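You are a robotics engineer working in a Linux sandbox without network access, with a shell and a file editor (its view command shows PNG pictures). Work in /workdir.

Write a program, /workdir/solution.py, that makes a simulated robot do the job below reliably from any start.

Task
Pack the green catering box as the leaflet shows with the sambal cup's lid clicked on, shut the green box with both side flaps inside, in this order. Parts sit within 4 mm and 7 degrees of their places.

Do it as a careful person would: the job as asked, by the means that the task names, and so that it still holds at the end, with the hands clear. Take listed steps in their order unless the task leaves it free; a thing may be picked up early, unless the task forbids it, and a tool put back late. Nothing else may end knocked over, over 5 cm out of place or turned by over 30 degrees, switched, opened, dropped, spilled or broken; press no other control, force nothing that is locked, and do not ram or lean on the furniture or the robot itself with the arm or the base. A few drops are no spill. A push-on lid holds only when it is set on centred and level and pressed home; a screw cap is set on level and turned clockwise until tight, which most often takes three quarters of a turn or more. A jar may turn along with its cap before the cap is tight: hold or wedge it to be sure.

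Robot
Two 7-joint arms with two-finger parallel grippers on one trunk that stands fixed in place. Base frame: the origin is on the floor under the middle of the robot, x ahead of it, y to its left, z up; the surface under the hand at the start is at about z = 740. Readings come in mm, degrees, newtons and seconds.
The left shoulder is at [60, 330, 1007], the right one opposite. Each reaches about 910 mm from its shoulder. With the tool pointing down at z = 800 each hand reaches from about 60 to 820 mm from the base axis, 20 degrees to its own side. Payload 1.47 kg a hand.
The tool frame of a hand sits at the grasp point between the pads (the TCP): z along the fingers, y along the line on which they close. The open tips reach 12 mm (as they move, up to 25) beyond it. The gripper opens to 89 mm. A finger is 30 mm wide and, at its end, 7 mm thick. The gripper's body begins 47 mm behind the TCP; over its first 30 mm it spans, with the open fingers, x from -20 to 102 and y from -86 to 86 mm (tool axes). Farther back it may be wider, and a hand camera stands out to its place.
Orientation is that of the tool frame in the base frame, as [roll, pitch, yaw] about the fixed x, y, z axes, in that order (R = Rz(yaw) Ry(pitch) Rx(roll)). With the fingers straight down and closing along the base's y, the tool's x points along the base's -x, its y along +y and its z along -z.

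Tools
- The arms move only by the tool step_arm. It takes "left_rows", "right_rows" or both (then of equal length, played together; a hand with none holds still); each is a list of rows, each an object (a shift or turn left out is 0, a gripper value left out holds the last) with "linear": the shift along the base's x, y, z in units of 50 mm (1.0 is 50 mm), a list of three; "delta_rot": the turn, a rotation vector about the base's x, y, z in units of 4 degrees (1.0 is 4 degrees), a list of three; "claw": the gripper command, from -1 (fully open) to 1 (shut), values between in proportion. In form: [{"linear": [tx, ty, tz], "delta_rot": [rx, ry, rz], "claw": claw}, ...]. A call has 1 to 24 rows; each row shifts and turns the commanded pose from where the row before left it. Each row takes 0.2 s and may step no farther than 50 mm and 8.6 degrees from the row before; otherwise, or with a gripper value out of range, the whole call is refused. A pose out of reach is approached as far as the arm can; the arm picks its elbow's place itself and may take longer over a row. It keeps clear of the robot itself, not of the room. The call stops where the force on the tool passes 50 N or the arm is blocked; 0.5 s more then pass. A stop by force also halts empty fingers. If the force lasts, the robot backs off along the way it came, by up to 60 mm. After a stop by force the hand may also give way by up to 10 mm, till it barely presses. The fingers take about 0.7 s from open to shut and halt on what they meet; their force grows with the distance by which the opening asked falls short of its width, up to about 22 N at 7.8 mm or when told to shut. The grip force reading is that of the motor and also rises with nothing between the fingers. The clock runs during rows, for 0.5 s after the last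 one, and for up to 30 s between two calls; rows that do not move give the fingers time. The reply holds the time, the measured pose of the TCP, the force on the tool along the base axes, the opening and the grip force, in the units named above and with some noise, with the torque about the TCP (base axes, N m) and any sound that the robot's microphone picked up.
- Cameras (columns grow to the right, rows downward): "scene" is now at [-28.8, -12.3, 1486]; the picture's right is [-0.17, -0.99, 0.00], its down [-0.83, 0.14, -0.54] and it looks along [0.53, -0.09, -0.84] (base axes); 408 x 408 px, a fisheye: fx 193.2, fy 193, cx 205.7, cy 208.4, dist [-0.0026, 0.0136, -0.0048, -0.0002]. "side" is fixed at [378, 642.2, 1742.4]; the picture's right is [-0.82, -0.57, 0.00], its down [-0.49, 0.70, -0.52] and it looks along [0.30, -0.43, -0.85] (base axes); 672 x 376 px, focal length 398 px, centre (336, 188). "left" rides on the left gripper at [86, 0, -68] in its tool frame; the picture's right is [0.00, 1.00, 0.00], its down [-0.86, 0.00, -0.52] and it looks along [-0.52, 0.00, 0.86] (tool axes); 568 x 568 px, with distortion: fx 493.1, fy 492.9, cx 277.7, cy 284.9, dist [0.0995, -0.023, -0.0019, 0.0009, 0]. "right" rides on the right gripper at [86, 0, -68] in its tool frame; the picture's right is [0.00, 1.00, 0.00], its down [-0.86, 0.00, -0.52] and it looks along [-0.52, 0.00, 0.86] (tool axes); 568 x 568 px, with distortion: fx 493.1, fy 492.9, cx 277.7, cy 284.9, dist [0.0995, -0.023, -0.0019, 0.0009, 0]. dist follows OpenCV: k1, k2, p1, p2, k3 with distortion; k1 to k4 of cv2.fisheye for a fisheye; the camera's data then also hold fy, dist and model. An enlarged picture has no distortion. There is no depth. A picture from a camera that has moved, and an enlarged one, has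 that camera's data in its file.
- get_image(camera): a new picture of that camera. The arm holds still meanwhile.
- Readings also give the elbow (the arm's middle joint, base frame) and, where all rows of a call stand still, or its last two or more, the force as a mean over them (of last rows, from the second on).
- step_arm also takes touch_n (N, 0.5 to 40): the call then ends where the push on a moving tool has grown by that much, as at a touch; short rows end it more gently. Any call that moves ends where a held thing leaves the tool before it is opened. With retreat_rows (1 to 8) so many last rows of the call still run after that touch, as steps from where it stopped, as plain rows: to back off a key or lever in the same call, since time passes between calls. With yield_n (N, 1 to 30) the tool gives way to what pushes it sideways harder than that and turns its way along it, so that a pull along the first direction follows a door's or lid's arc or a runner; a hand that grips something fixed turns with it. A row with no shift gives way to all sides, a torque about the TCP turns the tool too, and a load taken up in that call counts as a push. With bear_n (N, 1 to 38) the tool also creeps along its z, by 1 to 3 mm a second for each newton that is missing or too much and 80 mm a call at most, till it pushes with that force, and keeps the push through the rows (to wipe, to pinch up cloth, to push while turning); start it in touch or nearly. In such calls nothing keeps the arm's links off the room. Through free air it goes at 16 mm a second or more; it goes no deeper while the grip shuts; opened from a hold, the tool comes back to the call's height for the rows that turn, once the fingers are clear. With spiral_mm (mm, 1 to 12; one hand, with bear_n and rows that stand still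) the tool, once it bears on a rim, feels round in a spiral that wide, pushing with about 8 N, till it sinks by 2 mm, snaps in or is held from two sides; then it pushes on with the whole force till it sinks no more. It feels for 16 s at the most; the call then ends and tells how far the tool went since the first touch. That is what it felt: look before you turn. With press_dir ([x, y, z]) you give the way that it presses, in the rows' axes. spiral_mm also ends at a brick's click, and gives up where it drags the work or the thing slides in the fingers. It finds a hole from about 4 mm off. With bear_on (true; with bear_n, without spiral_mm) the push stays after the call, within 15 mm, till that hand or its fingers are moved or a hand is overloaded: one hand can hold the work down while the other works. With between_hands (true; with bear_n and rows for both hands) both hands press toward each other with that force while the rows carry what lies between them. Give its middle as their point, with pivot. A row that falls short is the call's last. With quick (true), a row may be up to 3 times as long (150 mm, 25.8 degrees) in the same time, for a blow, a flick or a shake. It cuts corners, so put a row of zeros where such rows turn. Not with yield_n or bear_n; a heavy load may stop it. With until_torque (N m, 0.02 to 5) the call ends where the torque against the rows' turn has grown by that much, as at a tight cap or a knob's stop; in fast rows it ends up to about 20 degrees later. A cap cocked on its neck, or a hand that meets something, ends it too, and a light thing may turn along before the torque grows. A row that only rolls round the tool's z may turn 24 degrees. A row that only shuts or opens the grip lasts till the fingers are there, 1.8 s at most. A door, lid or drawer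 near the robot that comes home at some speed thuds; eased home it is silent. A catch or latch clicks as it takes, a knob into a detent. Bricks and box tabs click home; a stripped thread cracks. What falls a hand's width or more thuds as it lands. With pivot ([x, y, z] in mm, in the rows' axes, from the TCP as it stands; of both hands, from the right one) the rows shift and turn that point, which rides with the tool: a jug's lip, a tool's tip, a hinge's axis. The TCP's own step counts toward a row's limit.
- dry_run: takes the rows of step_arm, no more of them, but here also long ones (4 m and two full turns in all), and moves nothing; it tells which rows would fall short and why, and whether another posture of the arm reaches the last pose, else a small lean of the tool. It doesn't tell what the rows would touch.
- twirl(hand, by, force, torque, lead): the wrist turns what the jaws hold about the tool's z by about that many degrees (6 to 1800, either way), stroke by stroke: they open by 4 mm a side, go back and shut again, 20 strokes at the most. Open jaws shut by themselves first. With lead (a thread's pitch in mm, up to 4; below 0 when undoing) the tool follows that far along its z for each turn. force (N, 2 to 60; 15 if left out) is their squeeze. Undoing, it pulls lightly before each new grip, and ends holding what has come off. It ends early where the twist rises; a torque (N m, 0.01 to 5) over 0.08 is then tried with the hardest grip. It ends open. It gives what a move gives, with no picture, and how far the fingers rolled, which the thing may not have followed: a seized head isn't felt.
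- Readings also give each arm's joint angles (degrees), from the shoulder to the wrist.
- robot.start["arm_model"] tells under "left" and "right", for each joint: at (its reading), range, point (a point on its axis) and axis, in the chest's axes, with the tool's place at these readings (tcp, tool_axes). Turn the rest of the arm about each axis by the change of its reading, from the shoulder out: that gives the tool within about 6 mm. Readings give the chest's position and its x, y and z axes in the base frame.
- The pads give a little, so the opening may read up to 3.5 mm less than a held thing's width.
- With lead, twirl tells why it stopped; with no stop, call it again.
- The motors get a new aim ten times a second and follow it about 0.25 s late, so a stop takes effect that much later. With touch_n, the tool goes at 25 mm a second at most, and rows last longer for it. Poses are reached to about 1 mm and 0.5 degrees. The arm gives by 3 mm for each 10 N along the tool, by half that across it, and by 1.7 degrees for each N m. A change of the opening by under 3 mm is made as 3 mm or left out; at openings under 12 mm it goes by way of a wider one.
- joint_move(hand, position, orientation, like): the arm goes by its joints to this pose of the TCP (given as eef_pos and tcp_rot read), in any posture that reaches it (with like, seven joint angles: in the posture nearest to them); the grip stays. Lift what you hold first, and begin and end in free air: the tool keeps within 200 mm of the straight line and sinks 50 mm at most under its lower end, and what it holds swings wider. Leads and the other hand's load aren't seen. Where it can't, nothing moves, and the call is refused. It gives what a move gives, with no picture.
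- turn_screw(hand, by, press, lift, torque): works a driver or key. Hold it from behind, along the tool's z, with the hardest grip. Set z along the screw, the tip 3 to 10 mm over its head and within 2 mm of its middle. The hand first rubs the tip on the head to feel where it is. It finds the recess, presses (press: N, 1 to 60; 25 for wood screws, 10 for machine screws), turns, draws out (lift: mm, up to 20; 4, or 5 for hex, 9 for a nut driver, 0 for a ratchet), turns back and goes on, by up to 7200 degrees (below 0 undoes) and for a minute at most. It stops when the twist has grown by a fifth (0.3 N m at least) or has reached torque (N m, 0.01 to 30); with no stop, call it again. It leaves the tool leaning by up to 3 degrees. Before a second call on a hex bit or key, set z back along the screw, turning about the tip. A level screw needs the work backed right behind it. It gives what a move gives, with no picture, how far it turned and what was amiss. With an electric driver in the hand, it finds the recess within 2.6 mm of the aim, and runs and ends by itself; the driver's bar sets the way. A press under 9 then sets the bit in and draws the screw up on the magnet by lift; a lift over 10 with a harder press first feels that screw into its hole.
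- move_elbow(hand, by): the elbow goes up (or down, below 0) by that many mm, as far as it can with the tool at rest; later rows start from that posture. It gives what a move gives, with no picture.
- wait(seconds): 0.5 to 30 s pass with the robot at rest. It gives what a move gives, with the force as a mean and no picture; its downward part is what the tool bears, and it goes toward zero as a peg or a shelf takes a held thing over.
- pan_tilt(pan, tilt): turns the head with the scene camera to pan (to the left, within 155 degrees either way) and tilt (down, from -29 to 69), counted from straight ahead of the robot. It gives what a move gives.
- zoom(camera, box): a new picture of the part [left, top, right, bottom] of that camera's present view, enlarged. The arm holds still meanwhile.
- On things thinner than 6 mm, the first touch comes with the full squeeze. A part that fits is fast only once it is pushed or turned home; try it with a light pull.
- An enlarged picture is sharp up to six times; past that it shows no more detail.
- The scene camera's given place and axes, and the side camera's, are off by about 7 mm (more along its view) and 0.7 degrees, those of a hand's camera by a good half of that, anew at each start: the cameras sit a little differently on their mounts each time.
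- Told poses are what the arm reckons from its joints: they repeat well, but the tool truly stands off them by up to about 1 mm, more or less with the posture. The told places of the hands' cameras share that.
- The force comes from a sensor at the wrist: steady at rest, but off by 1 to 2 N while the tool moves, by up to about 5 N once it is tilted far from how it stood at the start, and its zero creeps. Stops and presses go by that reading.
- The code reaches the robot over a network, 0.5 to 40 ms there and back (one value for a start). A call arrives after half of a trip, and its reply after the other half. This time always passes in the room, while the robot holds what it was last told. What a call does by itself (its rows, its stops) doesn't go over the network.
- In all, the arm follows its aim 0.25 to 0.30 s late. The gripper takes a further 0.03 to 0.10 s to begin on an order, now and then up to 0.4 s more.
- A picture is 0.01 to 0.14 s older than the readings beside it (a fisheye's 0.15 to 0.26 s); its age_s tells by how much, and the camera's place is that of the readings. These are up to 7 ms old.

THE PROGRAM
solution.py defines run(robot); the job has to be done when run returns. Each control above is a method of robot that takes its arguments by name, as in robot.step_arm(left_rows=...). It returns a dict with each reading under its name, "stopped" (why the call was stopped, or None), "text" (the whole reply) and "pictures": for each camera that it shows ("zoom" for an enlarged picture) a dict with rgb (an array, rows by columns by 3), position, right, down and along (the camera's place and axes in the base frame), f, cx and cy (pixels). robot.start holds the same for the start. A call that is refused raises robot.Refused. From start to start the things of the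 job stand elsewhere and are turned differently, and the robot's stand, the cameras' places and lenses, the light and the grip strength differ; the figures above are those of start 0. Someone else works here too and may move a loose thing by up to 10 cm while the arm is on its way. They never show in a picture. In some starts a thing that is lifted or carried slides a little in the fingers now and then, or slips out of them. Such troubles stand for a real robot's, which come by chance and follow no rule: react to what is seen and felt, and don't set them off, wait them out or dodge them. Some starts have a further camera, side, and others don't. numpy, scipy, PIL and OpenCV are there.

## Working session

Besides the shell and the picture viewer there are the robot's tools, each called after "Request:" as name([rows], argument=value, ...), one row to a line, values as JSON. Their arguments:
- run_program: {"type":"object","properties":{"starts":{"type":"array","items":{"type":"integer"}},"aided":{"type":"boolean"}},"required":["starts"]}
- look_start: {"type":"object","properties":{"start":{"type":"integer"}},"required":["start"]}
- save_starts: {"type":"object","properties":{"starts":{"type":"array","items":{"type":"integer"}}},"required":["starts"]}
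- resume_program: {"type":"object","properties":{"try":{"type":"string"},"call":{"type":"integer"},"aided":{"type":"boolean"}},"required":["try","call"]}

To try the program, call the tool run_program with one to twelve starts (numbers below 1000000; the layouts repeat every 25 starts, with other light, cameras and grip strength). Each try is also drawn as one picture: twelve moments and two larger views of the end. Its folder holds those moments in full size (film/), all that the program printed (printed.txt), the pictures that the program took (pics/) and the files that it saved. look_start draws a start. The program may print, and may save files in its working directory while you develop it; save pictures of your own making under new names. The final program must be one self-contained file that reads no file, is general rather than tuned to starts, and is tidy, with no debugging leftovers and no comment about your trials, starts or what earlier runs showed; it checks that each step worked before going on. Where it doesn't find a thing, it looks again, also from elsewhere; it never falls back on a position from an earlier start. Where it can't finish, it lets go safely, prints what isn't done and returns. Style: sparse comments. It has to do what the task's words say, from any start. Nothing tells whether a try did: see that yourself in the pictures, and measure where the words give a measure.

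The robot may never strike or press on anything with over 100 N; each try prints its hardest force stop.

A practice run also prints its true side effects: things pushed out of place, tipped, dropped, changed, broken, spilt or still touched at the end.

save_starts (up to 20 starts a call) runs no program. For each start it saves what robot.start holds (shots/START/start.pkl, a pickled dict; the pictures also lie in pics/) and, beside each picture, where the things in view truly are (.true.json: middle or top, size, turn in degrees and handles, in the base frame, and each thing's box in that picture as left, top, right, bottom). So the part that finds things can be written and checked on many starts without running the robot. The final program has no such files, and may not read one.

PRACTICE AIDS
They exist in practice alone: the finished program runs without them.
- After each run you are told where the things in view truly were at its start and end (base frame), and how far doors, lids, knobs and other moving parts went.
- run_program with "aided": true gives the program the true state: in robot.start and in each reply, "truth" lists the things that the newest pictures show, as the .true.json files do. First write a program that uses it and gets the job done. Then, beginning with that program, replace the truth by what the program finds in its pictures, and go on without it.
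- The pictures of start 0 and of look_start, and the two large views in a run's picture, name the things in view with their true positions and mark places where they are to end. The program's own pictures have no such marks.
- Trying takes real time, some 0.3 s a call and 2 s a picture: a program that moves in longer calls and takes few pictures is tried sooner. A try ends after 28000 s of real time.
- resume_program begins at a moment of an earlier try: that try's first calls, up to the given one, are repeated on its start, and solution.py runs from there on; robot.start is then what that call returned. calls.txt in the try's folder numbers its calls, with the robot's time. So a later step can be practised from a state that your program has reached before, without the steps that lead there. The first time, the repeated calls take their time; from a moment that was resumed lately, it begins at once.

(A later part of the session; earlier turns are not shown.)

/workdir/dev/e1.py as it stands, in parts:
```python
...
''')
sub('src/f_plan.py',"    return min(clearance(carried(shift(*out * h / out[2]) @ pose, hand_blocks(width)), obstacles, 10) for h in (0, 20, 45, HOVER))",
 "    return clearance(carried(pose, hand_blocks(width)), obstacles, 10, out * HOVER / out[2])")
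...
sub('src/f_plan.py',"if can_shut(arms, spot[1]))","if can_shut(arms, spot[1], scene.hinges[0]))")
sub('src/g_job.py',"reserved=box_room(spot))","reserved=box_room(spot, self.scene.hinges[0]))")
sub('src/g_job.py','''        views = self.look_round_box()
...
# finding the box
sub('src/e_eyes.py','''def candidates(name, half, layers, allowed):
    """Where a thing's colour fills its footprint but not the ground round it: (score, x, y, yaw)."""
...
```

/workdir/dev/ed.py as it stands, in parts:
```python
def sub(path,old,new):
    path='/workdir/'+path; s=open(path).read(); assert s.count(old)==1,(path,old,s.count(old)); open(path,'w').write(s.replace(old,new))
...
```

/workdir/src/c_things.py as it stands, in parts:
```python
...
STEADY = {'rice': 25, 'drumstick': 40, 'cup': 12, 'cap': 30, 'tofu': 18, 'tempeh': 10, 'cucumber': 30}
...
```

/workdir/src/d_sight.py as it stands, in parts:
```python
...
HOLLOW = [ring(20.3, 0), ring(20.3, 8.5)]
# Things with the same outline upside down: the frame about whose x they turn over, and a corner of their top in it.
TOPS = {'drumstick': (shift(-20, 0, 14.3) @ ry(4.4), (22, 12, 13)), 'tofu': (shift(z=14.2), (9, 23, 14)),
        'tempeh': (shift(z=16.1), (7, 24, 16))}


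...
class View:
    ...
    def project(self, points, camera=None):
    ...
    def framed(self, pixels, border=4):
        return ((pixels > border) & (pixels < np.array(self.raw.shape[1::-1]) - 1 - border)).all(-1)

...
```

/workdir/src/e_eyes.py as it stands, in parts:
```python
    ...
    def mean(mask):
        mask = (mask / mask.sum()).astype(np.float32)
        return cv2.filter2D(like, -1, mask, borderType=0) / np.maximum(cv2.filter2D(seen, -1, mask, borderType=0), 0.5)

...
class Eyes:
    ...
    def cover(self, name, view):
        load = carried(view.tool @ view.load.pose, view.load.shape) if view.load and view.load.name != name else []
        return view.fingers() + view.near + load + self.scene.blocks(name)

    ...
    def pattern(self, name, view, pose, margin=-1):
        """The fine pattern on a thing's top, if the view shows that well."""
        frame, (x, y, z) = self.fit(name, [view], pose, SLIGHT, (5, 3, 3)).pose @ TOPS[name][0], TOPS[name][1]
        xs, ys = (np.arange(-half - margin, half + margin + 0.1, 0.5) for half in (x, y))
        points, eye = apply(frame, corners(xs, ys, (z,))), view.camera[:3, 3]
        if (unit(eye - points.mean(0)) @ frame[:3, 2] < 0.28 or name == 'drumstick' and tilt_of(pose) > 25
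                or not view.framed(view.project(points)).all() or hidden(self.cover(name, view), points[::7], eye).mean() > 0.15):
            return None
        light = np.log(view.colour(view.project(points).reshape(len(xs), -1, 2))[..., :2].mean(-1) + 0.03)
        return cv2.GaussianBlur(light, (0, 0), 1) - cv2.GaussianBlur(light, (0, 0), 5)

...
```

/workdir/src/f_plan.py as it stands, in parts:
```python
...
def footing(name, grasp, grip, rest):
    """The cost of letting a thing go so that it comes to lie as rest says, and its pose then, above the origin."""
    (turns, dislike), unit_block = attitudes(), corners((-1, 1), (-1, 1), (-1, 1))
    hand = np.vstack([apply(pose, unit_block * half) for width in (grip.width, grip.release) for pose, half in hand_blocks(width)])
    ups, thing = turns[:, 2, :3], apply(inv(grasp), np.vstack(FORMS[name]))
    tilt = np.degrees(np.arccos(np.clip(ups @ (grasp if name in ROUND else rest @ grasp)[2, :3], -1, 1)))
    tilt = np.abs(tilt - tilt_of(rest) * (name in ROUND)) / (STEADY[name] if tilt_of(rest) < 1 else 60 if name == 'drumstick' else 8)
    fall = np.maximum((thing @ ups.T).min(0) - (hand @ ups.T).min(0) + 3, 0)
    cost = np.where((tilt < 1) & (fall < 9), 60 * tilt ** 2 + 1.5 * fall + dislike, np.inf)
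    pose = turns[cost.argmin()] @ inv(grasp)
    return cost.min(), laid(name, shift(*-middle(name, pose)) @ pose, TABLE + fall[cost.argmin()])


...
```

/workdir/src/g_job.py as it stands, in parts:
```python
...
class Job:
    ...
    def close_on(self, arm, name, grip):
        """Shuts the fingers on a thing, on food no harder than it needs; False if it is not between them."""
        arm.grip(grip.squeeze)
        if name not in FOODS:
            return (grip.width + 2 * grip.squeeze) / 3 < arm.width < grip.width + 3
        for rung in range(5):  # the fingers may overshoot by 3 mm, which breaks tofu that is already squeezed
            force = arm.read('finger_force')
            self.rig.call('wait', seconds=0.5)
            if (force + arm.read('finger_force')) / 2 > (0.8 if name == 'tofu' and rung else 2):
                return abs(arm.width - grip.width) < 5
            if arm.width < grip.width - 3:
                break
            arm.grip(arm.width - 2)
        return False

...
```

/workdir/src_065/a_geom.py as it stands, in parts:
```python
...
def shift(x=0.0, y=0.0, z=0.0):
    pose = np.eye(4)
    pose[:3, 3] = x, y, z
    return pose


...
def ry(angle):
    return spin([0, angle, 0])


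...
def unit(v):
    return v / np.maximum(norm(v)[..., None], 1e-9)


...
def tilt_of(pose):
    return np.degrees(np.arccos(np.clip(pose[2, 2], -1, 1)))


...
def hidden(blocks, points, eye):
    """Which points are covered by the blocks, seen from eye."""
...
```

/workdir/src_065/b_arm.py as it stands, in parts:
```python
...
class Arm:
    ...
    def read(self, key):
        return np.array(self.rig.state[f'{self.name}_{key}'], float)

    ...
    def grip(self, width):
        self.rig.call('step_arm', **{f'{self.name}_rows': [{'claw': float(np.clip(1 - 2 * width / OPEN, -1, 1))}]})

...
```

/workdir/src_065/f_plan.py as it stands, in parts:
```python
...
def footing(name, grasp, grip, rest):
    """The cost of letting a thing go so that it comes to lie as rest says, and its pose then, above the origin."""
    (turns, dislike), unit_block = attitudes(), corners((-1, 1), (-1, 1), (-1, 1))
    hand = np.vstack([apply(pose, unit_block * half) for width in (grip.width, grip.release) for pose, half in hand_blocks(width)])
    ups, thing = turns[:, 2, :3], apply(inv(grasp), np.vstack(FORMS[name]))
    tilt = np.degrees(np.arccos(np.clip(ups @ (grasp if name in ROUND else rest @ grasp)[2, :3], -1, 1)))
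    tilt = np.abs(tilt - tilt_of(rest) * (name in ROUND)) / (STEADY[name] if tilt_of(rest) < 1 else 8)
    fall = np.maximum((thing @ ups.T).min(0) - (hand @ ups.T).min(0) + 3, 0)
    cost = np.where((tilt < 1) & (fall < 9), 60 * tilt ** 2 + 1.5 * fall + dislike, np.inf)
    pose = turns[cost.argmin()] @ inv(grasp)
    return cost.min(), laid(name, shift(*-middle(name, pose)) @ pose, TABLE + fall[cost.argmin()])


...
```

```bash
cd /workdir; cat > /tmp/e.py <<'EOF'
exec(open('dev/ed.py').read())
sub('src/d_sight.py',"""# Things with the same outline upside down: the frame about whose x they turn over, and a corner of their top in it.
TOPS = {'drumstick': (shift(-20, 0, 14.3) @ ry(4.4), (22, 12, 13)), 'tofu': (shift(z=14.2), (9, 23, 14)),
        'tempeh': (shift(z=16.1), (7, 24, 16))}
""","""# Things with the same outline upside down: the frame about whose x they turn over, and a corner of their top in it.
TOPS = {'tofu': (shift(z=14.2), (9, 23, 14)), 'tempeh': (shift(z=16.1), (7, 24, 16))}
""")
sub('src/e_eyes.py',"""        if (unit(eye - points.mean(0)) @ frame[:3, 2] < 0.28 or name == 'drumstick' and tilt_of(pose) > 25
                or not view.framed(view.project(points)).all() or hidden(self.cover(name, view), points[::7], eye).mean() > 0.15):
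""","""        if (unit(eye - points.mean(0)) @ frame[:3, 2] < 0.28 or not view.framed(view.project(points)).all()
                or hidden(self.cover(name, view), points[::7], eye).mean() > 0.15):
""")
sub('src/f_plan.py',"(STEADY[name] if tilt_of(rest) < 1 else 60 if name == 'drumstick' else 8)","(STEADY[name] if tilt_of(rest) < 1 else 8)")
sub('src/g_job.py',"(0.8 if name == 'tofu' and rung else 2)","(0.8 if name == 'tofu' and grip.width < 40 and rung else 2)")
EOF
python3 /tmp/e.py; diff <(grep -n "STEADY\[name\]" src_065/f_plan.py) <(grep -n "STEADY\[name\]" src/f_plan.py); cp -r src src_067; ./dev.sh
```

```text
(no output)
```

Request:
run_program(starts=[130,131,132,133,134,135,136,137,138,139,140,142], aided=true)

```text
start 130: the program ran to its end; ended at 922 s after 580 calls; force stops 0; side effects: none; picture: runs/067_start130/film.png
truly, at the start (base frame, mm): green catering box middle [720.0, 20.0, 769.0], turned 70.0 degrees; divided liner middle [444.0, 131.0, 753.0], turned -143.0 degrees; paper rice parcel middle [728.0, 373.0, 764.0], turned -89.0 degrees; baby cucumber middle [706.0, -190.0, 756.0], turned -10.0 degrees; fried drumstick middle [731.0, 263.0, 760.0], turned -81.0 degrees; sambal cup middle [645.0, -468.0, 755.0], turned -64.0 degrees; fried tofu middle [706.0, -255.0, 758.0], turned -95.0 degrees; fried tempeh middle [706.0, -318.0, 760.0], turned -86.0 degrees; sambal cup lid middle [470.0, -226.0, 745.0], turned -62.0 degrees; box lid middle [639.0, 49.0, 865.0], turned to -8.1 degrees (shut 97.0, open 0.0); lid side flap middle [682.0, 164.0, 856.0], turned to -0.0 degrees (shut 101.0, open 0.0); lid side flap middle [599.0, -67.0, 856.0], turned to -0.0 degrees (shut 101.0, open 0.0); shallow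 steel dish middle [730.0, 308.0, 746.0], turned -89.0 degrees
truly, at the end (base frame, mm): green catering box middle [468.0, -1.0, 769.0], turned -89.0 degrees; divided liner middle [469.0, -1.0, 754.0], turned -90.0 degrees; paper rice parcel middle [486.0, 55.0, 763.0], turned 91.0 degrees; baby cucumber middle [427.0, 53.0, 756.0], turned 90.0 degrees; fried drumstick middle [503.0, -33.0, 760.0], turned -90.0 degrees; sambal cup middle [442.0, -1.0, 758.0], turned 78.0 degrees; fried tofu middle [445.0, -44.0, 758.0], turned -88.0 degrees; fried tempeh middle [444.0, -74.0, 759.0], turned -91.0 degrees; sambal cup lid middle [442.0, -1.0, 772.0], turned -7.0 degrees; lid side flap middle [478.0, -100.0, 775.0], turned to 96.9 degrees (shut 101.0, open 0.0); lid side flap middle [476.0, 98.0, 775.0], turned to 96.9 degrees (shut 101.0, open 0.0)
truly, parts that move: box lid turns from 97 (shut) to 0 (open) degrees: -8.1 at the start, -11 to 98 on the way, 98 at the end; lid side flap turns from 101 (shut) to 0 (open) degrees: -0 at the start, -0 to -0 on the way, -0 at the end; lid side flap turns from 101 (shut) to 0 (open) degrees: -0 at the start, -0 to -0 on the way, -0 at the end; lid side flap turns from 101 (shut) to 0 (open) degrees: -0 at the start, -0 to -0 on the way, -0 at the end; lid side flap turns from 101 (shut) to 0 (open) degrees: -0 at the start, -0 to -0 on the way, -0 at the end; lid side flap turns from 101 (shut) to 0 (open) degrees: -0 at the start, -0 to -0 on the way, -0 at the end; lid side flap turns from 101 (shut) to 0 (open) degrees: -0 at the start, -0 to -0 on the way, -0 at the end; lid side flap turns from 101 (shut) to 0 (open) degrees: -0 at the start, -0 to -0 on the way, -0 at the end
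Trying again: the liner is not where it was
The box is packed and shut.
t=922 cpu=81 line[ 0.   1.  -0.5]-1 drum[ 1.7  0.9 -0.5]-1 rice[ 0.1  1.3 -1.5]0 cup[-0.9 -1.5 -1.5] cap[-0.9 -1.5 -0.5] tofu[ 0.2  1.3 -1. ]1 temp[-0.2 -0.3 -1.5]-2 cucu[ 0.9  0.7 -1. ]-1

start 131: the program ran to its end; ended at 915 s after 605 calls; force stops 0; side effects: meal tofu broken; picture: runs/067_start131/film.png
truly, at the start (base frame, mm): green catering box middle [519.0, -57.0, 769.0], turned 148.0 degrees; divided liner middle [445.0, 223.0, 753.0], turned 88.0 degrees; paper rice parcel middle [723.0, 285.0, 764.0], turned -113.0 degrees; baby cucumber middle [673.0, -334.0, 756.0], turned -16.0 degrees; fried drumstick middle [681.0, 184.0, 760.0], turned -105.0 degrees; sambal cup middle [523.0, -250.0, 755.0], turned -126.0 degrees; fried tofu middle [666.0, -398.0, 758.0], turned -101.0 degrees; fried tempeh middle [660.0, -461.0, 760.0], turned -92.0 degrees; sambal cup lid middle [710.0, -141.0, 745.0], turned 2.0 degrees; lid side flap middle [578.0, -194.0, 856.0], turned to -0.0 degrees (shut 101.0, open 0.0); box lid middle [473.0, -130.0, 865.0], turned to -8.1 degrees (shut 97.0, open 0.0); lid side flap middle [370.0, -63.0, 856.0], turned to -0.0 degrees (shut 101.0, open 0.0); shallow steel dish middle [666.0, -398.0, 746.0], turned -96.0 degrees; shallow steel dish middle [698.0, 225.0, 746.0], turned -113.0 degrees
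truly, at the end (base frame, mm): green catering box middle [463.0, 2.0, 769.0], turned -88.0 degrees; divided liner middle [462.0, 1.0, 754.0], turned -88.0 degrees; paper rice parcel middle [479.0, 59.0, 763.0], turned 93.0 degrees; baby cucumber middle [421.0, 56.0, 756.0], turned 92.0 degrees; fried drumstick middle [498.0, -28.0, 760.0], turned -88.0 degrees; fried tofu middle [440.0, -41.0, 758.0], turned -87.0 degrees; fried tempeh middle [439.0, -72.0, 759.0], turned -88.0 degrees; sambal cup lid middle [438.0, 1.0, 772.0], turned 62.0 degrees; lid side flap middle [468.0, 101.0, 775.0], turned to 96.9 degrees (shut 101.0, open 0.0); lid side flap middle [476.0, -97.0, 775.0], turned to 96.9 degrees (shut 101.0, open 0.0)
truly, parts that move: lid side flap turns from 101 (shut) to 0 (open) degrees: -0 at the start, -0 to -0 on the way, -0 at the end; box lid turns from 97 (shut) to 0 (open) degrees: -8.1 at the start, -10.9 to 98 on the way, 98 at the end; lid side flap turns from 101 (shut) to 0 (open) degrees: -0 at the start, -0 to -0 on the way, -0 at the end; lid side flap turns from 101 (shut) to 0 (open) degrees: -0 at the start, -0 to -0 on the way, -0 at the end; lid side flap turns from 101 (shut) to 0 (open) degrees: -0 at the start, -0 to -0 on the way, -0 at the end; lid side flap turns from 101 (shut) to 0 (open) degrees: -0 at the start, -0 to -0 on the way, -0 at the end; lid side flap turns from 101 (shut) to 0 (open) degrees: -0 at the start, -0 to -0 on the way, -0 at the end; lid side flap turns from 101 (shut) to 0 (open) degrees: -0 at the start, -0 to -0 on the way, -0 at the end
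The box is packed and shut.
t=915 cpu=75 line[ 1.  -1.  -0.5]0 drum[ 0.3  0.4 -0.5]0 rice[-0.6  0.3 -1.5]1 cup[-0.3 -0.5 -1.5] cap[-0.3 -0.5 -0.5] tofu[-0.2  0.5 -1. ]1 temp[ 0.3 -1.6 -1.5]0 cucu[ 0.2  0.7 -1. ]0

start 132: the program ran to its end; ended at 996 s after 650 calls; force stops 0; side effects: none; picture: runs/067_start132/film.png
truly, at the start (base frame, mm): green catering box middle [572.0, 22.0, 769.0], turned -91.0 degrees; divided liner middle [423.0, 340.0, 753.0], turned -163.0 degrees; paper rice parcel middle [718.0, 375.0, 764.0], turned -89.0 degrees; baby cucumber middle [787.0, -109.0, 756.0], turned -25.0 degrees; fried drumstick middle [719.0, 265.0, 760.0], turned -81.0 degrees; sambal cup middle [488.0, -226.0, 755.0], turned -159.0 degrees; fried tofu middle [771.0, -172.0, 758.0], turned -110.0 degrees; fried tempeh middle [754.0, -233.0, 760.0], turned -101.0 degrees; sambal cup lid middle [581.0, -344.0, 745.0], turned 122.0 degrees; lid side flap middle [658.0, 143.0, 856.0], turned to -0.0 degrees (shut 101.0, open 0.0); box lid middle [658.0, 20.0, 865.0], turned to -8.1 degrees (shut 97.0, open 0.0); shallow steel dish middle [719.0, 310.0, 746.0], turned -89.0 degrees; lid side flap middle [654.0, -103.0, 856.0], turned to -0.0 degrees (shut 101.0, open 0.0)
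truly, at the end (base frame, mm): green catering box middle [433.0, 0.0, 769.0], turned -89.0 degrees; divided liner middle [434.0, -2.0, 754.0], turned -91.0 degrees; paper rice parcel middle [453.0, 55.0, 763.0], turned 90.0 degrees; baby cucumber middle [393.0, 55.0, 756.0], turned 89.0 degrees; fried drumstick middle [468.0, -32.0, 760.0], turned -91.0 degrees; sambal cup middle [411.0, -2.0, 758.0], turned -79.0 degrees; fried tofu middle [409.0, -44.0, 758.0], turned 90.0 degrees; fried tempeh middle [408.0, -75.0, 759.0], turned -91.0 degrees; sambal cup lid middle [411.0, -2.0, 772.0], turned 152.0 degrees; lid side flap middle [443.0, -99.0, 775.0], turned to 96.9 degrees (shut 101.0, open 0.0); lid side flap middle [441.0, 99.0, 775.0], turned to 96.9 degrees (shut 101.0, open 0.0)
truly, parts that move: lid side flap turns from 101 (shut) to 0 (open) degrees: -0 at the start, -0 to -0 on the way, -0 at the end; box lid turns from 97 (shut) to 0 (open) degrees: -8.1 at the start, -11 to 98 on the way, 98 at the end; lid side flap turns from 101 (shut) to 0 (open) degrees: -0 at the start, -0 to -0 on the way, -0 at the end; lid side flap turns from 101 (shut) to 0 (open) degrees: -0 at the start, -0 to -0 on the way, -0 at the end; lid side flap turns from 101 (shut) to 0 (open) degrees: -0 at the start, -0 to -0 on the way, -0 at the end; lid side flap turns from 101 (shut) to 0 (open) degrees: -0 at the start, -0 to -0 on the way, -0 at the end; lid side flap turns from 101 (shut) to 0 (open) degrees: -0 at the start, -0 to -0 on the way, -0 at the end; lid side flap turns from 101 (shut) to 0 (open) degrees: -0 at the start, -0 to -0 on the way, -0 at the end
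Trying again: stopped in row 4 (left hand): the force on the tool changed by as much as was asked; the commanded pose now lies on the row's line, as far along as the tool got
The box is packed and shut.
t=996 cpu=84 line[ 2.   1.  -0.5]-2 drum[ 1.7  0.9 -0.5]-2 rice[ 1.2  3.3 -1.5]-1 cup[ 1.2  2.5 -1.5] cap[ 1.2  2.5 -0.5] tofu[ 1.2  0.2 -1. ]-1 temp[ 1.8 -1.3 -1.5]-2 cucu[-0.1  1.8 -1. ]-2

start 133: the program ran to its end; ended at 1232 s after 775 calls; force stops 0; side effects: none; picture: runs/067_start133/film.png
truly, at the start (base frame, mm): green catering box middle [566.0, -8.0, 769.0], turned 174.0 degrees; divided liner middle [543.0, 246.0, 753.0], turned 154.0 degrees; paper rice parcel middle [749.0, 313.0, 764.0], turned -92.0 degrees; baby cucumber middle [772.0, -201.0, 756.0], turned -5.0 degrees; fried drumstick middle [745.0, 203.0, 760.0], turned -84.0 degrees; sambal cup middle [546.0, -393.0, 755.0], turned -9.0 degrees; fried tofu middle [777.0, -266.0, 758.0], turned -90.0 degrees; fried tempeh middle [782.0, -329.0, 760.0], turned -81.0 degrees; sambal cup lid middle [843.0, -90.0, 745.0], turned 128.0 degrees; lid side flap middle [435.0, -79.0, 856.0], turned to -0.0 degrees (shut 101.0, open 0.0); box lid middle [557.0, -94.0, 865.0], turned to -8.1 degrees (shut 97.0, open 0.0)
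truly, at the end (base frame, mm): green catering box middle [416.0, -302.0, 769.0], turned 151.0 degrees; divided liner middle [415.0, -304.0, 754.0], turned 151.0 degrees; paper rice parcel middle [454.0, -350.0, 763.0], turned 151.0 degrees; baby cucumber middle [422.0, -248.0, 778.0], turned -41.0 degrees; fried drumstick middle [370.0, -320.0, 760.0], turned 150.0 degrees; sambal cup middle [425.0, -296.0, 758.0], turned 27.0 degrees; fried tofu middle [388.0, -265.0, 757.0], turned 149.0 degrees; fried tempeh middle [361.0, -249.0, 759.0], turned 151.0 degrees; sambal cup lid middle [425.0, -296.0, 772.0], turned 98.0 degrees; box lid middle [360.0, -402.0, 849.0], turned to -35.0 degrees (shut 97.0, open 0.0); lid side flap middle [255.0, -337.0, 843.0], turned to -0.3 degrees (shut 101.0, open 0.0); lid side flap middle [469.0, -458.0, 843.0], turned to -0.3 degrees (shut 101.0, open 0.0); shallow steel dish middle [777.0, -266.0, 746.0], turned -85.0 degrees
truly, parts that move: lid side flap turns from 101 (shut) to 0 (open) degrees: -0 at the start, -0.3 to -0 on the way, -0.3 at the end; box lid turns from 97 (shut) to 0 (open) degrees: -8.1 at the start, -35 to -8.1 on the way, -35 at the end; lid side flap turns from 101 (shut) to 0 (open) degrees: -0 at the start, -0 to -0 on the way, -0 at the end; lid side flap turns from 101 (shut) to 0 (open) degrees: -0 at the start, -0 to -0 on the way, -0 at the end; lid side flap turns from 101 (shut) to 0 (open) degrees: -0 at the start, -0 to -0 on the way, -0 at the end; lid side flap turns from 101 (shut) to 0 (open) degrees: -0 at the start, -0 to -0 on the way, -0 at the end; lid side flap turns from 101 (shut) to 0 (open) degrees: -0 at the start, -0 to -0 on the way, -0 at the end; lid side flap turns from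 101 (shut) to 0 (open) degrees: -0 at the start, -0 to -0 on the way, -0 at the end
Trying again: the box slipped out of the fingers
Trying again: the cucumber slipped out of the fingers
Trying again: stopped in row 3 (right hand): the force on the tool changed by as much as was asked; the commanded pose now lies on the row's line, as far along as the tool got
Trying again: the box is not where it was
Trying again: stopped in row 5 (right hand): the force on the tool changed by as much as was asked; the commanded pose now lies on the row's line, as far along as the tool got
rows, **options)['stopped']
              ~~~~~~~~~^^^^^^^^^^^^^^^^^^^^^^^^^^^^^^^
  File "solution.py", line 2211, in call
    if _time.time()-BEGAN>WALL[0]: raise RuntimeError('wall time is up')
                                   ^^^^^^^^^^^^^^^^^^^^^^^^^^^^^^^^^^^^^
RuntimeError: wall time is up

t=1232 cpu=162 line[-0.1  2.2 -0.5]0 drum[ 0.6  4.5 -0.5]-1 rice[-0.7  5.9 -1.5]0 cup[-5.4 14.9 -1.5] cap[-5.4 14.9 -0.5] tofu[ 0.   6.2 -2. ]-2 temp[ 1.   5.3 -1.5]0 cucu[76.5 -9.3 21. ]-12

start 134: the program ran to its end; ended at 989 s after 633 calls; force stops 0; side effects: none; picture: runs/067_start134/film.png
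truly, at the start (base frame, mm): green catering box middle [513.0, -25.0, 769.0], turned 26.0 degrees; divided liner middle [457.0, 224.0, 753.0], turned -152.0 degrees; paper rice parcel middle [727.0, 370.0, 764.0], turned -88.0 degrees; baby cucumber middle [654.0, -207.0, 756.0], turned -13.0 degrees; fried drumstick middle [731.0, 260.0, 760.0], turned -80.0 degrees; sambal cup middle [769.0, -41.0, 755.0], turned 76.0 degrees; fried tofu middle [651.0, -272.0, 758.0], turned -98.0 degrees; fried tempeh middle [648.0, -335.0, 760.0], turned -89.0 degrees; sambal cup lid middle [471.0, -265.0, 745.0], turned 83.0 degrees; box lid middle [475.0, 53.0, 865.0], turned to -8.1 degrees (shut 97.0, open 0.0); lid side flap middle [366.0, -2.0, 856.0], turned to -0.0 degrees (shut 101.0, open 0.0); lid side flap middle [587.0, 104.0, 856.0], turned to -0.0 degrees (shut 101.0, open 0.0)
truly, at the end (base frame, mm): green catering box middle [429.0, -35.0, 769.0], turned -90.0 degrees; divided liner middle [429.0, -36.0, 754.0], turned -91.0 degrees; paper rice parcel middle [448.0, 22.0, 763.0], turned -90.0 degrees; baby cucumber middle [389.0, 20.0, 756.0], turned 89.0 degrees; fried drumstick middle [463.0, -67.0, 760.0], turned -88.0 degrees; sambal cup middle [404.0, -37.0, 758.0], turned 19.0 degrees; fried tofu middle [405.0, -78.0, 758.0], turned -89.0 degrees; fried tempeh middle [403.0, -108.0, 759.0], turned -92.0 degrees; sambal cup lid middle [404.0, -37.0, 772.0], turned 79.0 degrees; lid side flap middle [438.0, -133.0, 775.0], turned to 96.9 degrees (shut 101.0, open 0.0)
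truly, parts that move: box lid turns from 97 (shut) to 0 (open) degrees: -8.1 at the start, -10.7 to 98 on the way, 98 at the end; lid side flap turns from 101 (shut) to 0 (open) degrees: -0 at the start, -0 to -0 on the way, -0 at the end; lid side flap turns from 101 (shut) to 0 (open) degrees: -0 at the start, -0 to -0 on the way, -0 at the end; lid side flap turns from 101 (shut) to 0 (open) degrees: -0 at the start, -0 to 96.9 on the way, 96.9 at the end; lid side flap turns from 101 (shut) to 0 (open) degrees: -0 at the start, -0 to -0 on the way, -0 at the end; lid side flap turns from 101 (shut) to 0 (open) degrees: -0 at the start, -0 to -0 on the way, -0 at the end; lid side flap turns from 101 (shut) to 0 (open) degrees: -0 at the start, -0 to -0 on the way, -0 at the end; lid side flap turns from 101 (shut) to 0 (open) degrees: -0 at the start, -0 to -0 on the way, -0 at the end
Trying again: the rice is not where it was
The box is packed and shut.
t=989 cpu=86 line[ 1.   0.  -0.5]-1 drum[ 1.1  0.5 -0.5]2 rice[-1.2  1.3 -1.5]-0 cup[ 1.6 -0.5 -1.5] cap[ 1.6 -0.5 -0.5] tofu[ 0.6  1.  -1. ]1 temp[ 0.2 -1.  -1.5]-2 cucu[ 0.6  0.8 -1. ]-1

start 135: the program ran to its end; ended at 889 s after 587 calls; force stops 0; side effects: none; picture: runs/067_start135/film.png
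truly, at the start (base frame, mm): green catering box middle [661.0, -78.0, 769.0], turned 95.0 degrees; divided liner middle [422.0, -104.0, 753.0], turned 33.0 degrees; paper rice parcel middle [618.0, 313.0, 764.0], turned -62.0 degrees; baby cucumber middle [694.0, -317.0, 756.0], turned 9.0 degrees; fried drumstick middle [669.0, 216.0, 760.0], turned -54.0 degrees; sambal cup middle [500.0, -404.0, 755.0], turned -94.0 degrees; fried tofu middle [715.0, -379.0, 758.0], turned -76.0 degrees; fried tempeh middle [735.0, -438.0, 760.0], turned -67.0 degrees; sambal cup lid middle [522.0, -243.0, 745.0], turned -11.0 degrees; lid side flap middle [567.0, 37.0, 856.0], turned to -0.0 degrees (shut 101.0, open 0.0); shallow steel dish middle [648.0, 256.0, 746.0], turned -62.0 degrees; box lid middle [575.0, -85.0, 865.0], turned to -8.1 degrees (shut 97.0, open 0.0); leaflet middle [905.0, 254.0, 873.0], turned -84.0 degrees
truly, at the end (base frame, mm): green catering box middle [435.0, -2.0, 769.0], turned -89.0 degrees; divided liner middle [434.0, -2.0, 754.0], turned -90.0 degrees; paper rice parcel middle [451.0, 55.0, 763.0], turned 91.0 degrees; baby cucumber middle [393.0, 53.0, 756.0], turned 90.0 degrees; fried drumstick middle [469.0, -32.0, 760.0], turned -91.0 degrees; sambal cup middle [411.0, -2.0, 758.0], turned 55.0 degrees; fried tofu middle [411.0, -45.0, 758.0], turned -88.0 degrees; fried tempeh middle [411.0, -76.0, 759.0], turned 90.0 degrees; sambal cup lid middle [411.0, -2.0, 772.0], turned 26.0 degrees; lid side flap middle [446.0, -101.0, 775.0], turned to 96.9 degrees (shut 101.0, open 0.0); lid side flap middle [442.0, 97.0, 775.0], turned to 96.9 degrees (shut 101.0, open 0.0)
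truly, parts that move: lid side flap turns from 101 (shut) to 0 (open) degrees: -0 at the start, -0 to -0 on the way, -0 at the end; box lid turns from 97 (shut) to 0 (open) degrees: -8.1 at the start, -9.7 to 98 on the way, 98 at the end; lid side flap turns from 101 (shut) to 0 (open) degrees: -0 at the start, -0 to -0 on the way, -0 at the end; lid side flap turns from 101 (shut) to 0 (open) degrees: -0 at the start, -0 to -0 on the way, -0 at the end; lid side flap turns from 101 (shut) to 0 (open) degrees: -0 at the start, -0 to -0 on the way, -0 at the end; lid side flap turns from 101 (shut) to 0 (open) degrees: -0 at the start, -0 to -0 on the way, -0 at the end; lid side flap turns from 101 (shut) to 0 (open) degrees: -0 at the start, -0 to -0 on the way, -0 at the end; lid side flap turns from 101 (shut) to 0 (open) degrees: -0 at the start, -0 to -0 on the way, -0 at the end
The box is packed and shut.
t=889 cpu=71 line[-0.  -1.  -0.5]-1 drum[-0.3 -0.  -0.5]-2 rice[-0.9 -0.7 -1.5]0 cup[-0.8  0.5 -1.5] cap[-0.8  0.5 -0.5] tofu[ 0.2  0.3 -1. ]1 temp[ 0.8 -0.3 -1.5]-1 cucu[-0.1 -0.2 -1. ]-1

start 136: the program ran to its end; ended at 837 s after 539 calls; force stops 0; side effects: none; picture: runs/067_start136/film.png
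truly, at the start (base frame, mm): green catering box middle [560.0, 6.0, 769.0], turned -16.0 degrees; divided liner middle [484.0, 232.0, 753.0], turned -105.0 degrees; paper rice parcel middle [735.0, 320.0, 764.0], turned -81.0 degrees; baby cucumber middle [769.0, -221.0, 756.0], turned -5.0 degrees; fried drumstick middle [752.0, 211.0, 760.0], turned -73.0 degrees; sambal cup middle [452.0, -209.0, 755.0], turned 15.0 degrees; fried tofu middle [775.0, -286.0, 758.0], turned -90.0 degrees; fried tempeh middle [780.0, -349.0, 760.0], turned -81.0 degrees; sambal cup lid middle [774.0, -19.0, 745.0], turned -177.0 degrees; lid side flap middle [465.0, 121.0, 856.0], turned to -0.0 degrees (shut 101.0, open 0.0); box lid middle [584.0, 89.0, 865.0], turned to -8.1 degrees (shut 97.0, open 0.0); lid side flap middle [701.0, 53.0, 856.0], turned to -0.0 degrees (shut 101.0, open 0.0)
truly, at the end (base frame, mm): green catering box middle [466.0, 1.0, 769.0], turned -104.0 degrees; divided liner middle [465.0, 0.0, 754.0], turned -104.0 degrees; paper rice parcel middle [496.0, 51.0, 763.0], turned 76.0 degrees; baby cucumber middle [438.0, 64.0, 756.0], turned 76.0 degrees; fried drumstick middle [491.0, -37.0, 760.0], turned -104.0 degrees; sambal cup middle [441.0, 7.0, 758.0], turned 32.0 degrees; fried tofu middle [431.0, -35.0, 758.0], turned -102.0 degrees; fried tempeh middle [423.0, -64.0, 759.0], turned -102.0 degrees; sambal cup lid middle [441.0, 7.0, 772.0], turned -133.0 degrees; lid side flap middle [450.0, -97.0, 775.0], turned to 96.9 degrees (shut 101.0, open 0.0)
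truly, parts that move: lid side flap turns from 101 (shut) to 0 (open) degrees: -0 at the start, -0 to -0 on the way, -0 at the end; box lid turns from 97 (shut) to 0 (open) degrees: -8.1 at the start, -35 to 98 on the way, 98 at the end; lid side flap turns from 101 (shut) to 0 (open) degrees: -0 at the start, -0 to -0 on the way, -0 at the end; lid side flap turns from 101 (shut) to 0 (open) degrees: -0 at the start, -0 to 96.9 on the way, 96.9 at the end; lid side flap turns from 101 (shut) to 0 (open) degrees: -0 at the start, -0 to -0 on the way, -0 at the end; lid side flap turns from 101 (shut) to 0 (open) degrees: -0 at the start, -0 to -0 on the way, -0 at the end; lid side flap turns from 101 (shut) to 0 (open) degrees: -0 at the start, -0 to -0 on the way, -0 at the end; lid side flap turns from 101 (shut) to 0 (open) degrees: -0 at the start, -0 to -0 on the way, -0 at the end
The box is packed and shut.
t=837 cpu=90 line[ 1.2 -0.7 -0.5]0 drum[-0.1 -0.  -0.5]0 rice[ 0.  -0.7 -1.5]0 cup[-0.2 -1.2 -1.5] cap[-0.2 -1.2 -0.5] tofu[ 1.  -0.3 -1. ]2 temp[ 0.7 -1.  -1.5]2 cucu[ 1.2 -1.6 -1. ]0

start 137: the program ran to its end; ended at 829 s after 545 calls; force stops 0; side effects: none; picture: runs/067_start137/film.png
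truly, at the start (base frame, mm): green catering box middle [618.0, -30.0, 769.0], turned 84.0 degrees; divided liner middle [477.0, 332.0, 753.0], turned 107.0 degrees; paper rice parcel middle [733.0, 331.0, 764.0], turned -87.0 degrees; baby cucumber middle [770.0, -251.0, 756.0], turned 6.0 degrees; fried drumstick middle [739.0, 221.0, 760.0], turned -79.0 degrees; sambal cup middle [461.0, -219.0, 755.0], turned 50.0 degrees; fried tofu middle [788.0, -313.0, 758.0], turned -79.0 degrees; fried tempeh middle [806.0, -374.0, 760.0], turned -70.0 degrees; sambal cup lid middle [595.0, -367.0, 745.0], turned -163.0 degrees; lid side flap middle [548.0, 101.0, 856.0], turned to -0.0 degrees (shut 101.0, open 0.0); box lid middle [532.0, -21.0, 865.0], turned to -8.1 degrees (shut 97.0, open 0.0); lid side flap middle [521.0, -143.0, 856.0], turned to -0.0 degrees (shut 101.0, open 0.0); shallow steel dish middle [737.0, 266.0, 746.0], turned -87.0 degrees
truly, at the end (base frame, mm): green catering box middle [462.0, 0.0, 769.0], turned -89.0 degrees; divided liner middle [462.0, 0.0, 754.0], turned -90.0 degrees; paper rice parcel middle [480.0, 57.0, 763.0], turned 91.0 degrees; baby cucumber middle [421.0, 55.0, 756.0], turned 90.0 degrees; fried drumstick middle [496.0, -30.0, 760.0], turned -90.0 degrees; sambal cup middle [437.0, 1.0, 758.0], turned 164.0 degrees; fried tofu middle [438.0, -43.0, 758.0], turned -89.0 degrees; fried tempeh middle [437.0, -73.0, 759.0], turned -89.0 degrees; sambal cup lid middle [437.0, 1.0, 772.0], turned -99.0 degrees; lid side flap middle [472.0, -99.0, 775.0], turned to 96.9 degrees (shut 101.0, open 0.0); lid side flap middle [470.0, 99.0, 775.0], turned to 96.9 degrees (shut 101.0, open 0.0)
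truly, parts that move: lid side flap turns from 101 (shut) to 0 (open) degrees: -0 at the start, -0 to -0 on the way, -0 at the end; box lid turns from 97 (shut) to 0 (open) degrees: -8.1 at the start, -10 to 98 on the way, 98 at the end; lid side flap turns from 101 (shut) to 0 (open) degrees: -0 at the start, -0 to -0 on the way, -0 at the end; lid side flap turns from 101 (shut) to 0 (open) degrees: -0 at the start, -0 to -0 on the way, -0 at the end; lid side flap turns from 101 (shut) to 0 (open) degrees: -0 at the start, -0 to -0 on the way, -0 at the end; lid side flap turns from 101 (shut) to 0 (open) degrees: -0 at the start, -0 to -0 on the way, -0 at the end; lid side flap turns from 101 (shut) to 0 (open) degrees: -0 at the start, -0 to -0 on the way, -0 at the end; lid side flap turns from 101 (shut) to 0 (open) degrees: -0 at the start, -0 to -0 on the way, -0 at the end
The box is packed and shut.
t=829 cpu=70 line[ 0.   0.  -0.5]-1 drum[-0.3 -0.  -0.5]-1 rice[-0.9  1.3 -1.5]0 cup[-1.8 -0.5 -1.5] cap[-1.8 -0.5 -0.5] tofu[ 0.2  0.3 -1. ]0 temp[-0.2 -1.3 -1.5]0 cucu[-0.1  0.8 -1. ]-1

start 138: the program ran to its end; ended at 1095 s after 695 calls; force stops 0; side effects: meal tempeh broken; picture: runs/067_start138/film.png
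truly, at the start (base frame, mm): green catering box middle [449.0, 11.0, 769.0], turned -10.0 degrees; divided liner middle [460.0, 241.0, 753.0], turned -102.0 degrees; paper rice parcel middle [690.0, 282.0, 764.0], turned -103.0 degrees; baby cucumber middle [608.0, -199.0, 756.0], turned 18.0 degrees; fried drumstick middle [666.0, 175.0, 760.0], turned -95.0 degrees; sambal cup middle [463.0, -155.0, 755.0], turned -16.0 degrees; fried tofu middle [638.0, -257.0, 758.0], turned -67.0 degrees; fried tempeh middle [667.0, -313.0, 760.0], turned -58.0 degrees; sambal cup lid middle [833.0, -93.0, 745.0], turned 7.0 degrees; lid side flap middle [342.0, 115.0, 856.0], turned to -0.0 degrees (shut 101.0, open 0.0); box lid middle [463.0, 96.0, 865.0], turned to -8.1 degrees (shut 97.0, open 0.0); lid side flap middle [584.0, 74.0, 856.0], turned to -0.0 degrees (shut 101.0, open 0.0); shallow steel dish middle [638.0, -257.0, 746.0], turned -62.0 degrees; shallow steel dish middle [676.0, 219.0, 746.0], turned -103.0 degrees
truly, at the end (base frame, mm): green catering box middle [431.0, 39.0, 769.0], turned -74.0 degrees; divided liner middle [429.0, 45.0, 754.0], turned -74.0 degrees; paper rice parcel middle [431.0, 107.0, 763.0], turned 106.0 degrees; baby cucumber middle [422.0, -56.0, 777.0], turned 17.0 degrees; fried drumstick middle [470.0, 30.0, 760.0], turned -74.0 degrees; sambal cup middle [405.0, 42.0, 758.0], turned 115.0 degrees; fried tofu middle [418.0, 0.0, 758.0], turned -71.0 degrees; fried tempeh middle [427.0, -29.0, 757.0], turned -75.0 degrees; sambal cup lid middle [405.0, 42.0, 772.0], turned 113.0 degrees; lid side flap middle [483.0, 182.0, 854.0], turned to -0.1 degrees (shut 101.0, open 0.0); box lid middle [520.0, 65.0, 863.0],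 turned to -13.4 degrees (shut 97.0, open 0.0); lid side flap middle [552.0, -54.0, 854.0], turned to -0.1 degrees (shut 101.0, open 0.0)
truly, parts that move: lid side flap turns from 101 (shut) to 0 (open) degrees: -0 at the start, -0 to -0 on the way, -0 at the end; box lid turns from 97 (shut) to 0 (open) degrees: -8.1 at the start, -13.4 to -8.1 on the way, -13.4 at the end; lid side flap turns from 101 (shut) to 0 (open) degrees: -0 at the start, -0 to -0 on the way, -0 at the end; lid side flap turns from 101 (shut) to 0 (open) degrees: -0 at the start, -0 to -0 on the way, -0 at the end; lid side flap turns from 101 (shut) to 0 (open) degrees: -0 at the start, -0 to -0 on the way, -0 at the end; lid side flap turns from 101 (shut) to 0 (open) degrees: -0 at the start, -0 to -0 on the way, -0 at the end; lid side flap turns from 101 (shut) to 0 (open) degrees: -0 at the start, -0 to -0 on the way, -0 at the end; lid side flap turns from 101 (shut) to 0 (open) degrees: -0 at the start, -0 to -0 on the way, -0 at the end
Trying again: the cucumber slipped out of the fingers
Trying again: stopped in row 2 (right hand): the force on the tool changed by as much as was asked; the commanded pose now lies on the row's line, as far along as the tool got
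Trying again: the tofu is not where it was
Trying again: the drumstick is out of reach
Trying again: the drumstick is out of reach
Trying again: the drumstick is out of reach
Trying again: the drumstick is out of reach
Giving up: the drumstick is out of reach. Not done: pack the cucumber, shut the box.
t=1095 cpu=143 line[-6.3 -0.3 -0.5]0 drum[-11.5   1.5  -0.5]0 rice[-9.6  1.  -1.5]0 cup[-10.5   0.3  -1.5] cap[-10.5   0.3  -0.5] tofu[-8.5  1.8 -1. ]3 temp[-8.5  2.4 -3.5]-1 cucu[144.4   6.   20. ]-89

start 139: the program ran to its end; ended at 1385 s after 893 calls; force stops 0; side effects: none; picture: runs/067_start139/film.png
truly, at the start (base frame, mm): green catering box middle [585.0, -90.0, 769.0], turned 122.0 degrees; divided liner middle [439.0, 261.0, 753.0], turned -87.0 degrees; paper rice parcel middle [707.0, 258.0, 764.0], turned -92.0 degrees; baby cucumber middle [870.0, -221.0, 756.0], turned -42.0 degrees; fried drumstick middle [703.0, 148.0, 760.0], turned -84.0 degrees; sambal cup middle [606.0, -360.0, 755.0], turned 69.0 degrees; fried tofu middle [835.0, -276.0, 758.0], turned -127.0 degrees; fried tempeh middle [802.0, -330.0, 760.0], turned -118.0 degrees; sambal cup lid middle [431.0, -312.0, 745.0], turned 150.0 degrees; lid side flap middle [449.0, -30.0, 856.0], turned to -0.0 degrees (shut 101.0, open 0.0); box lid middle [512.0, -136.0, 865.0], turned to -8.1 degrees (shut 97.0, open 0.0); shallow steel dish middle [705.0, 193.0, 746.0], turned -92.0 degrees; lid side flap middle [578.0, -239.0, 856.0], turned to -0.0 degrees (shut 101.0, open 0.0)
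truly, at the end (base frame, mm): green catering box middle [434.0, -1.0, 769.0], turned -90.0 degrees; divided liner middle [434.0, -1.0, 754.0], turned -89.0 degrees; paper rice parcel middle [451.0, 56.0, 763.0], turned 91.0 degrees; baby cucumber middle [394.0, 54.0, 756.0], turned 90.0 degrees; fried drumstick middle [468.0, -30.0, 760.0], turned -88.0 degrees; sambal cup middle [408.0, -1.0, 758.0], turned -143.0 degrees; fried tofu middle [410.0, -42.0, 758.0], turned 91.0 degrees; fried tempeh middle [409.0, -74.0, 759.0], turned -88.0 degrees; sambal cup lid middle [408.0, -1.0, 772.0], turned -119.0 degrees; box lid middle [434.0, -1.0, 795.0], turned to 98.0 degrees (shut 97.0, open 0.0); lid side flap middle [442.0, 98.0, 775.0], turned to 96.9 degrees (shut 101.0, open 0.0); lid side flap middle [443.0, -100.0, 775.0], turned to 96.9 degrees (shut 101.0, open 0.0)
truly, parts that move: lid side flap turns from 101 (shut) to 0 (open) degrees: -0 at the start, -0 to -0 on the way, -0 at the end; box lid turns from 97 (shut) to 0 (open) degrees: -8.1 at the start, -10.8 to 98 on the way, 98 at the end; lid side flap turns from 101 (shut) to 0 (open) degrees: -0 at the start, -0 to -0 on the way, -0 at the end; lid side flap turns from 101 (shut) to 0 (open) degrees: -0 at the start, -0 to -0 on the way, -0 at the end; lid side flap turns from 101 (shut) to 0 (open) degrees: -0 at the start, -0 to -0 on the way, -0 at the end; lid side flap turns from 101 (shut) to 0 (open) degrees: -0 at the start, -0 to -0 on the way, -0 at the end; lid side flap turns from 101 (shut) to 0 (open) degrees: -0 at the start, -0 to -0 on the way, -0 at the end; lid side flap turns from 101 (shut) to 0 (open) degrees: -0 at the start, -0 to -0 on the way, -0 at the end
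Trying again: the box is not where it was
Trying again: the liner is not where it was
Trying again: the cucumber slipped out of the fingers
Trying again: the cucumber slipped out of the fingers
Trying again: the cucumber slipped out of the fingers
Trying again: the cucumber slipped out of the fingers
Trying again: the cucumber slipped out of the fingers
   like=joints.tolist())['stopped']
                         ^^^^^^^^^^^^^^^^^^^^^
  File "solution.py", line 2211, in call
    if _time.time()-BEGAN>WALL[0]: raise RuntimeError('wall time is up')
                                   ^^^^^^^^^^^^^^^^^^^^^^^^^^^^^^^^^^^^^
RuntimeError: wall time is up

t=1385 cpu=145 line[ 0.   0.  -0.5]1 drum[-1.9  0.5 -0.5]2 rice[-1.2 -0.7 -1.5]1 cup[-0.4 -1.5 -1.5] cap[-0.4 -1.5 -0.5] tofu[-1.4  1.  -1. ]1 temp[ 0.2  0.  -1.5]2 cucu[ 0.6  0.8 -1. ]0

start 140: the program ran to its end; ended at 875 s after 551 calls; force stops 0; side effects: none; picture: runs/067_start140/film.png
truly, at the start (base frame, mm): green catering box middle [494.0, -37.0, 769.0], turned -119.0 degrees; divided liner middle [518.0, 256.0, 753.0], turned 32.0 degrees; paper rice parcel middle [730.0, 399.0, 764.0], turned -87.0 degrees; baby cucumber middle [820.0, -64.0, 756.0], turned 10.0 degrees; fried drumstick middle [736.0, 289.0, 760.0], turned -79.0 degrees; sambal cup middle [368.0, -259.0, 755.0], turned 60.0 degrees; fried tofu middle [843.0, -125.0, 758.0], turned -75.0 degrees; fried tempeh middle [865.0, -184.0, 760.0], turned -66.0 degrees; sambal cup lid middle [503.0, -385.0, 745.0], turned 175.0 degrees; lid side flap middle [509.0, -186.0, 856.0], turned to -0.0 degrees (shut 101.0, open 0.0); box lid middle [570.0, -79.0, 865.0], turned to -8.1 degrees (shut 97.0, open 0.0);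 lid side flap middle [627.0, 29.0, 856.0], turned to -0.0 degrees (shut 101.0, open 0.0)
truly, at the end (base frame, mm): green catering box middle [464.0, 1.0, 769.0], turned -90.0 degrees; divided liner middle [463.0, 1.0, 754.0], turned -90.0 degrees; paper rice parcel middle [483.0, 58.0, 763.0], turned 90.0 degrees; baby cucumber middle [424.0, 57.0, 756.0], turned 90.0 degrees; fried drumstick middle [497.0, -29.0, 760.0], turned -90.0 degrees; sambal cup middle [439.0, 1.0, 758.0], turned -179.0 degrees; fried tofu middle [439.0, -41.0, 758.0], turned 90.0 degrees; fried tempeh middle [438.0, -72.0, 759.0], turned -91.0 degrees; sambal cup lid middle [439.0, 1.0, 772.0], turned -157.0 degrees; lid side flap middle [472.0, 100.0, 775.0], turned to 96.9 degrees (shut 101.0, open 0.0); lid side flap middle [473.0, -98.0, 775.0], turned to 96.9 degrees (shut 101.0, open 0.0)
truly, parts that move: lid side flap turns from 101 (shut) to 0 (open) degrees: -0 at the start, -0 to -0 on the way, -0 at the end; box lid turns from 97 (shut) to 0 (open) degrees: -8.1 at the start, -10.7 to 98 on the way, 98 at the end; lid side flap turns from 101 (shut) to 0 (open) degrees: -0 at the start, -0 to -0 on the way, -0 at the end; lid side flap turns from 101 (shut) to 0 (open) degrees: -0 at the start, -0 to -0 on the way, -0 at the end; lid side flap turns from 101 (shut) to 0 (open) degrees: -0 at the start, -0 to -0 on the way, -0 at the end; lid side flap turns from 101 (shut) to 0 (open) degrees: -0 at the start, -0 to -0 on the way, -0 at the end; lid side flap turns from 101 (shut) to 0 (open) degrees: -0 at the start, -0 to -0 on the way, -0 at the end; lid side flap turns from 101 (shut) to 0 (open) degrees: -0 at the start, -0 to -0 on the way, -0 at the end
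The box is packed and shut.
t=875 cpu=81 line[-0.  -1.  -0.5]0 drum[-0.9 -0.5 -0.5]0 rice[-1.2  1.3 -1.5]0 cup[-0.4 -0.5 -1.5] cap[-0.4 -0.5 -0.5] tofu[-0.4  0.  -1. ]0 temp[ 0.2 -1.  -1.5]-1 cucu[-0.4  0.8 -1. ]0

start 142: the program ran to its end; ended at 828 s after 535 calls; force stops 0; side effects: none; picture: runs/067_start142/film.png
truly, at the start (base frame, mm): green catering box middle [392.0, -38.0, 769.0], turned 171.0 degrees; divided liner middle [424.0, 204.0, 753.0], turned -125.0 degrees; paper rice parcel middle [705.0, 269.0, 764.0], turned -103.0 degrees; baby cucumber middle [707.0, -245.0, 756.0], turned 28.0 degrees; fried drumstick middle [681.0, 162.0, 760.0], turned -95.0 degrees; sambal cup middle [654.0, -86.0, 755.0], turned -58.0 degrees; fried tofu middle [747.0, -296.0, 758.0], turned -57.0 degrees; fried tempeh middle [785.0, -345.0, 760.0], turned -48.0 degrees; sambal cup lid middle [506.0, -320.0, 745.0], turned -144.0 degrees; box lid middle [378.0, -123.0, 865.0], turned to -8.1 degrees (shut 97.0, open 0.0); lid side flap middle [500.0, -141.0, 856.0], turned to -0.0 degrees (shut 101.0, open 0.0); lid side flap middle [257.0, -101.0, 856.0], turned to -0.0 degrees (shut 101.0, open 0.0); shallow steel dish middle [690.0, 206.0, 746.0], turned -103.0 degrees
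truly, at the end (base frame, mm): green catering box middle [434.0, -35.0, 769.0], turned -90.0 degrees; divided liner middle [434.0, -35.0, 754.0], turned -90.0 degrees; paper rice parcel middle [451.0, 22.0, 763.0], turned 91.0 degrees; baby cucumber middle [393.0, 21.0, 756.0], turned 90.0 degrees; fried drumstick middle [468.0, -64.0, 760.0], turned -90.0 degrees; sambal cup middle [409.0, -35.0, 758.0], turned 51.0 degrees; fried tofu middle [410.0, -77.0, 758.0], turned -89.0 degrees; fried tempeh middle [408.0, -108.0, 759.0], turned -90.0 degrees; lid side flap middle [443.0, -134.0, 775.0], turned to 96.9 degrees (shut 101.0, open 0.0)
truly, parts that move: box lid turns from 97 (shut) to 0 (open) degrees: -8.1 at the start, -10.8 to 98 on the way, 98 at the end; lid side flap turns from 101 (shut) to 0 (open) degrees: -0 at the start, -0 to -0 on the way, -0 at the end; lid side flap turns from 101 (shut) to 0 (open) degrees: -0 at the start, -0 to -0 on the way, -0 at the end; lid side flap turns from 101 (shut) to 0 (open) degrees: -0 at the start, -0 to 96.9 on the way, 96.9 at the end; lid side flap turns from 101 (shut) to 0 (open) degrees: -0 at the start, -0 to -0 on the way, -0 at the end; lid side flap turns from 101 (shut) to 0 (open) degrees: -0 at the start, -0 to -0 on the way, -0 at the end; lid side flap turns from 101 (shut) to 0 (open) degrees: -0 at the start, -0 to -0 on the way, -0 at the end; lid side flap turns from 101 (shut) to 0 (open) degrees: -0 at the start, -0 to -0 on the way, -0 at the end
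Trying again: the liner slipped out of the fingers
The box is packed and shut.
t=828 cpu=81 line[ 0.   0.  -0.5]0 drum[-1.9  0.5 -0.5]0 rice[-1.2 -0.7 -1.5]1 cup[-0.4 -0.5 -1.5] cap[-0.4 -0.5 -0.5] tofu[-0.4  1.  -1. ]1 temp[ 0.2 -1.  -1.5]-0 cucu[-0.4 -0.2 -1. ]0
```

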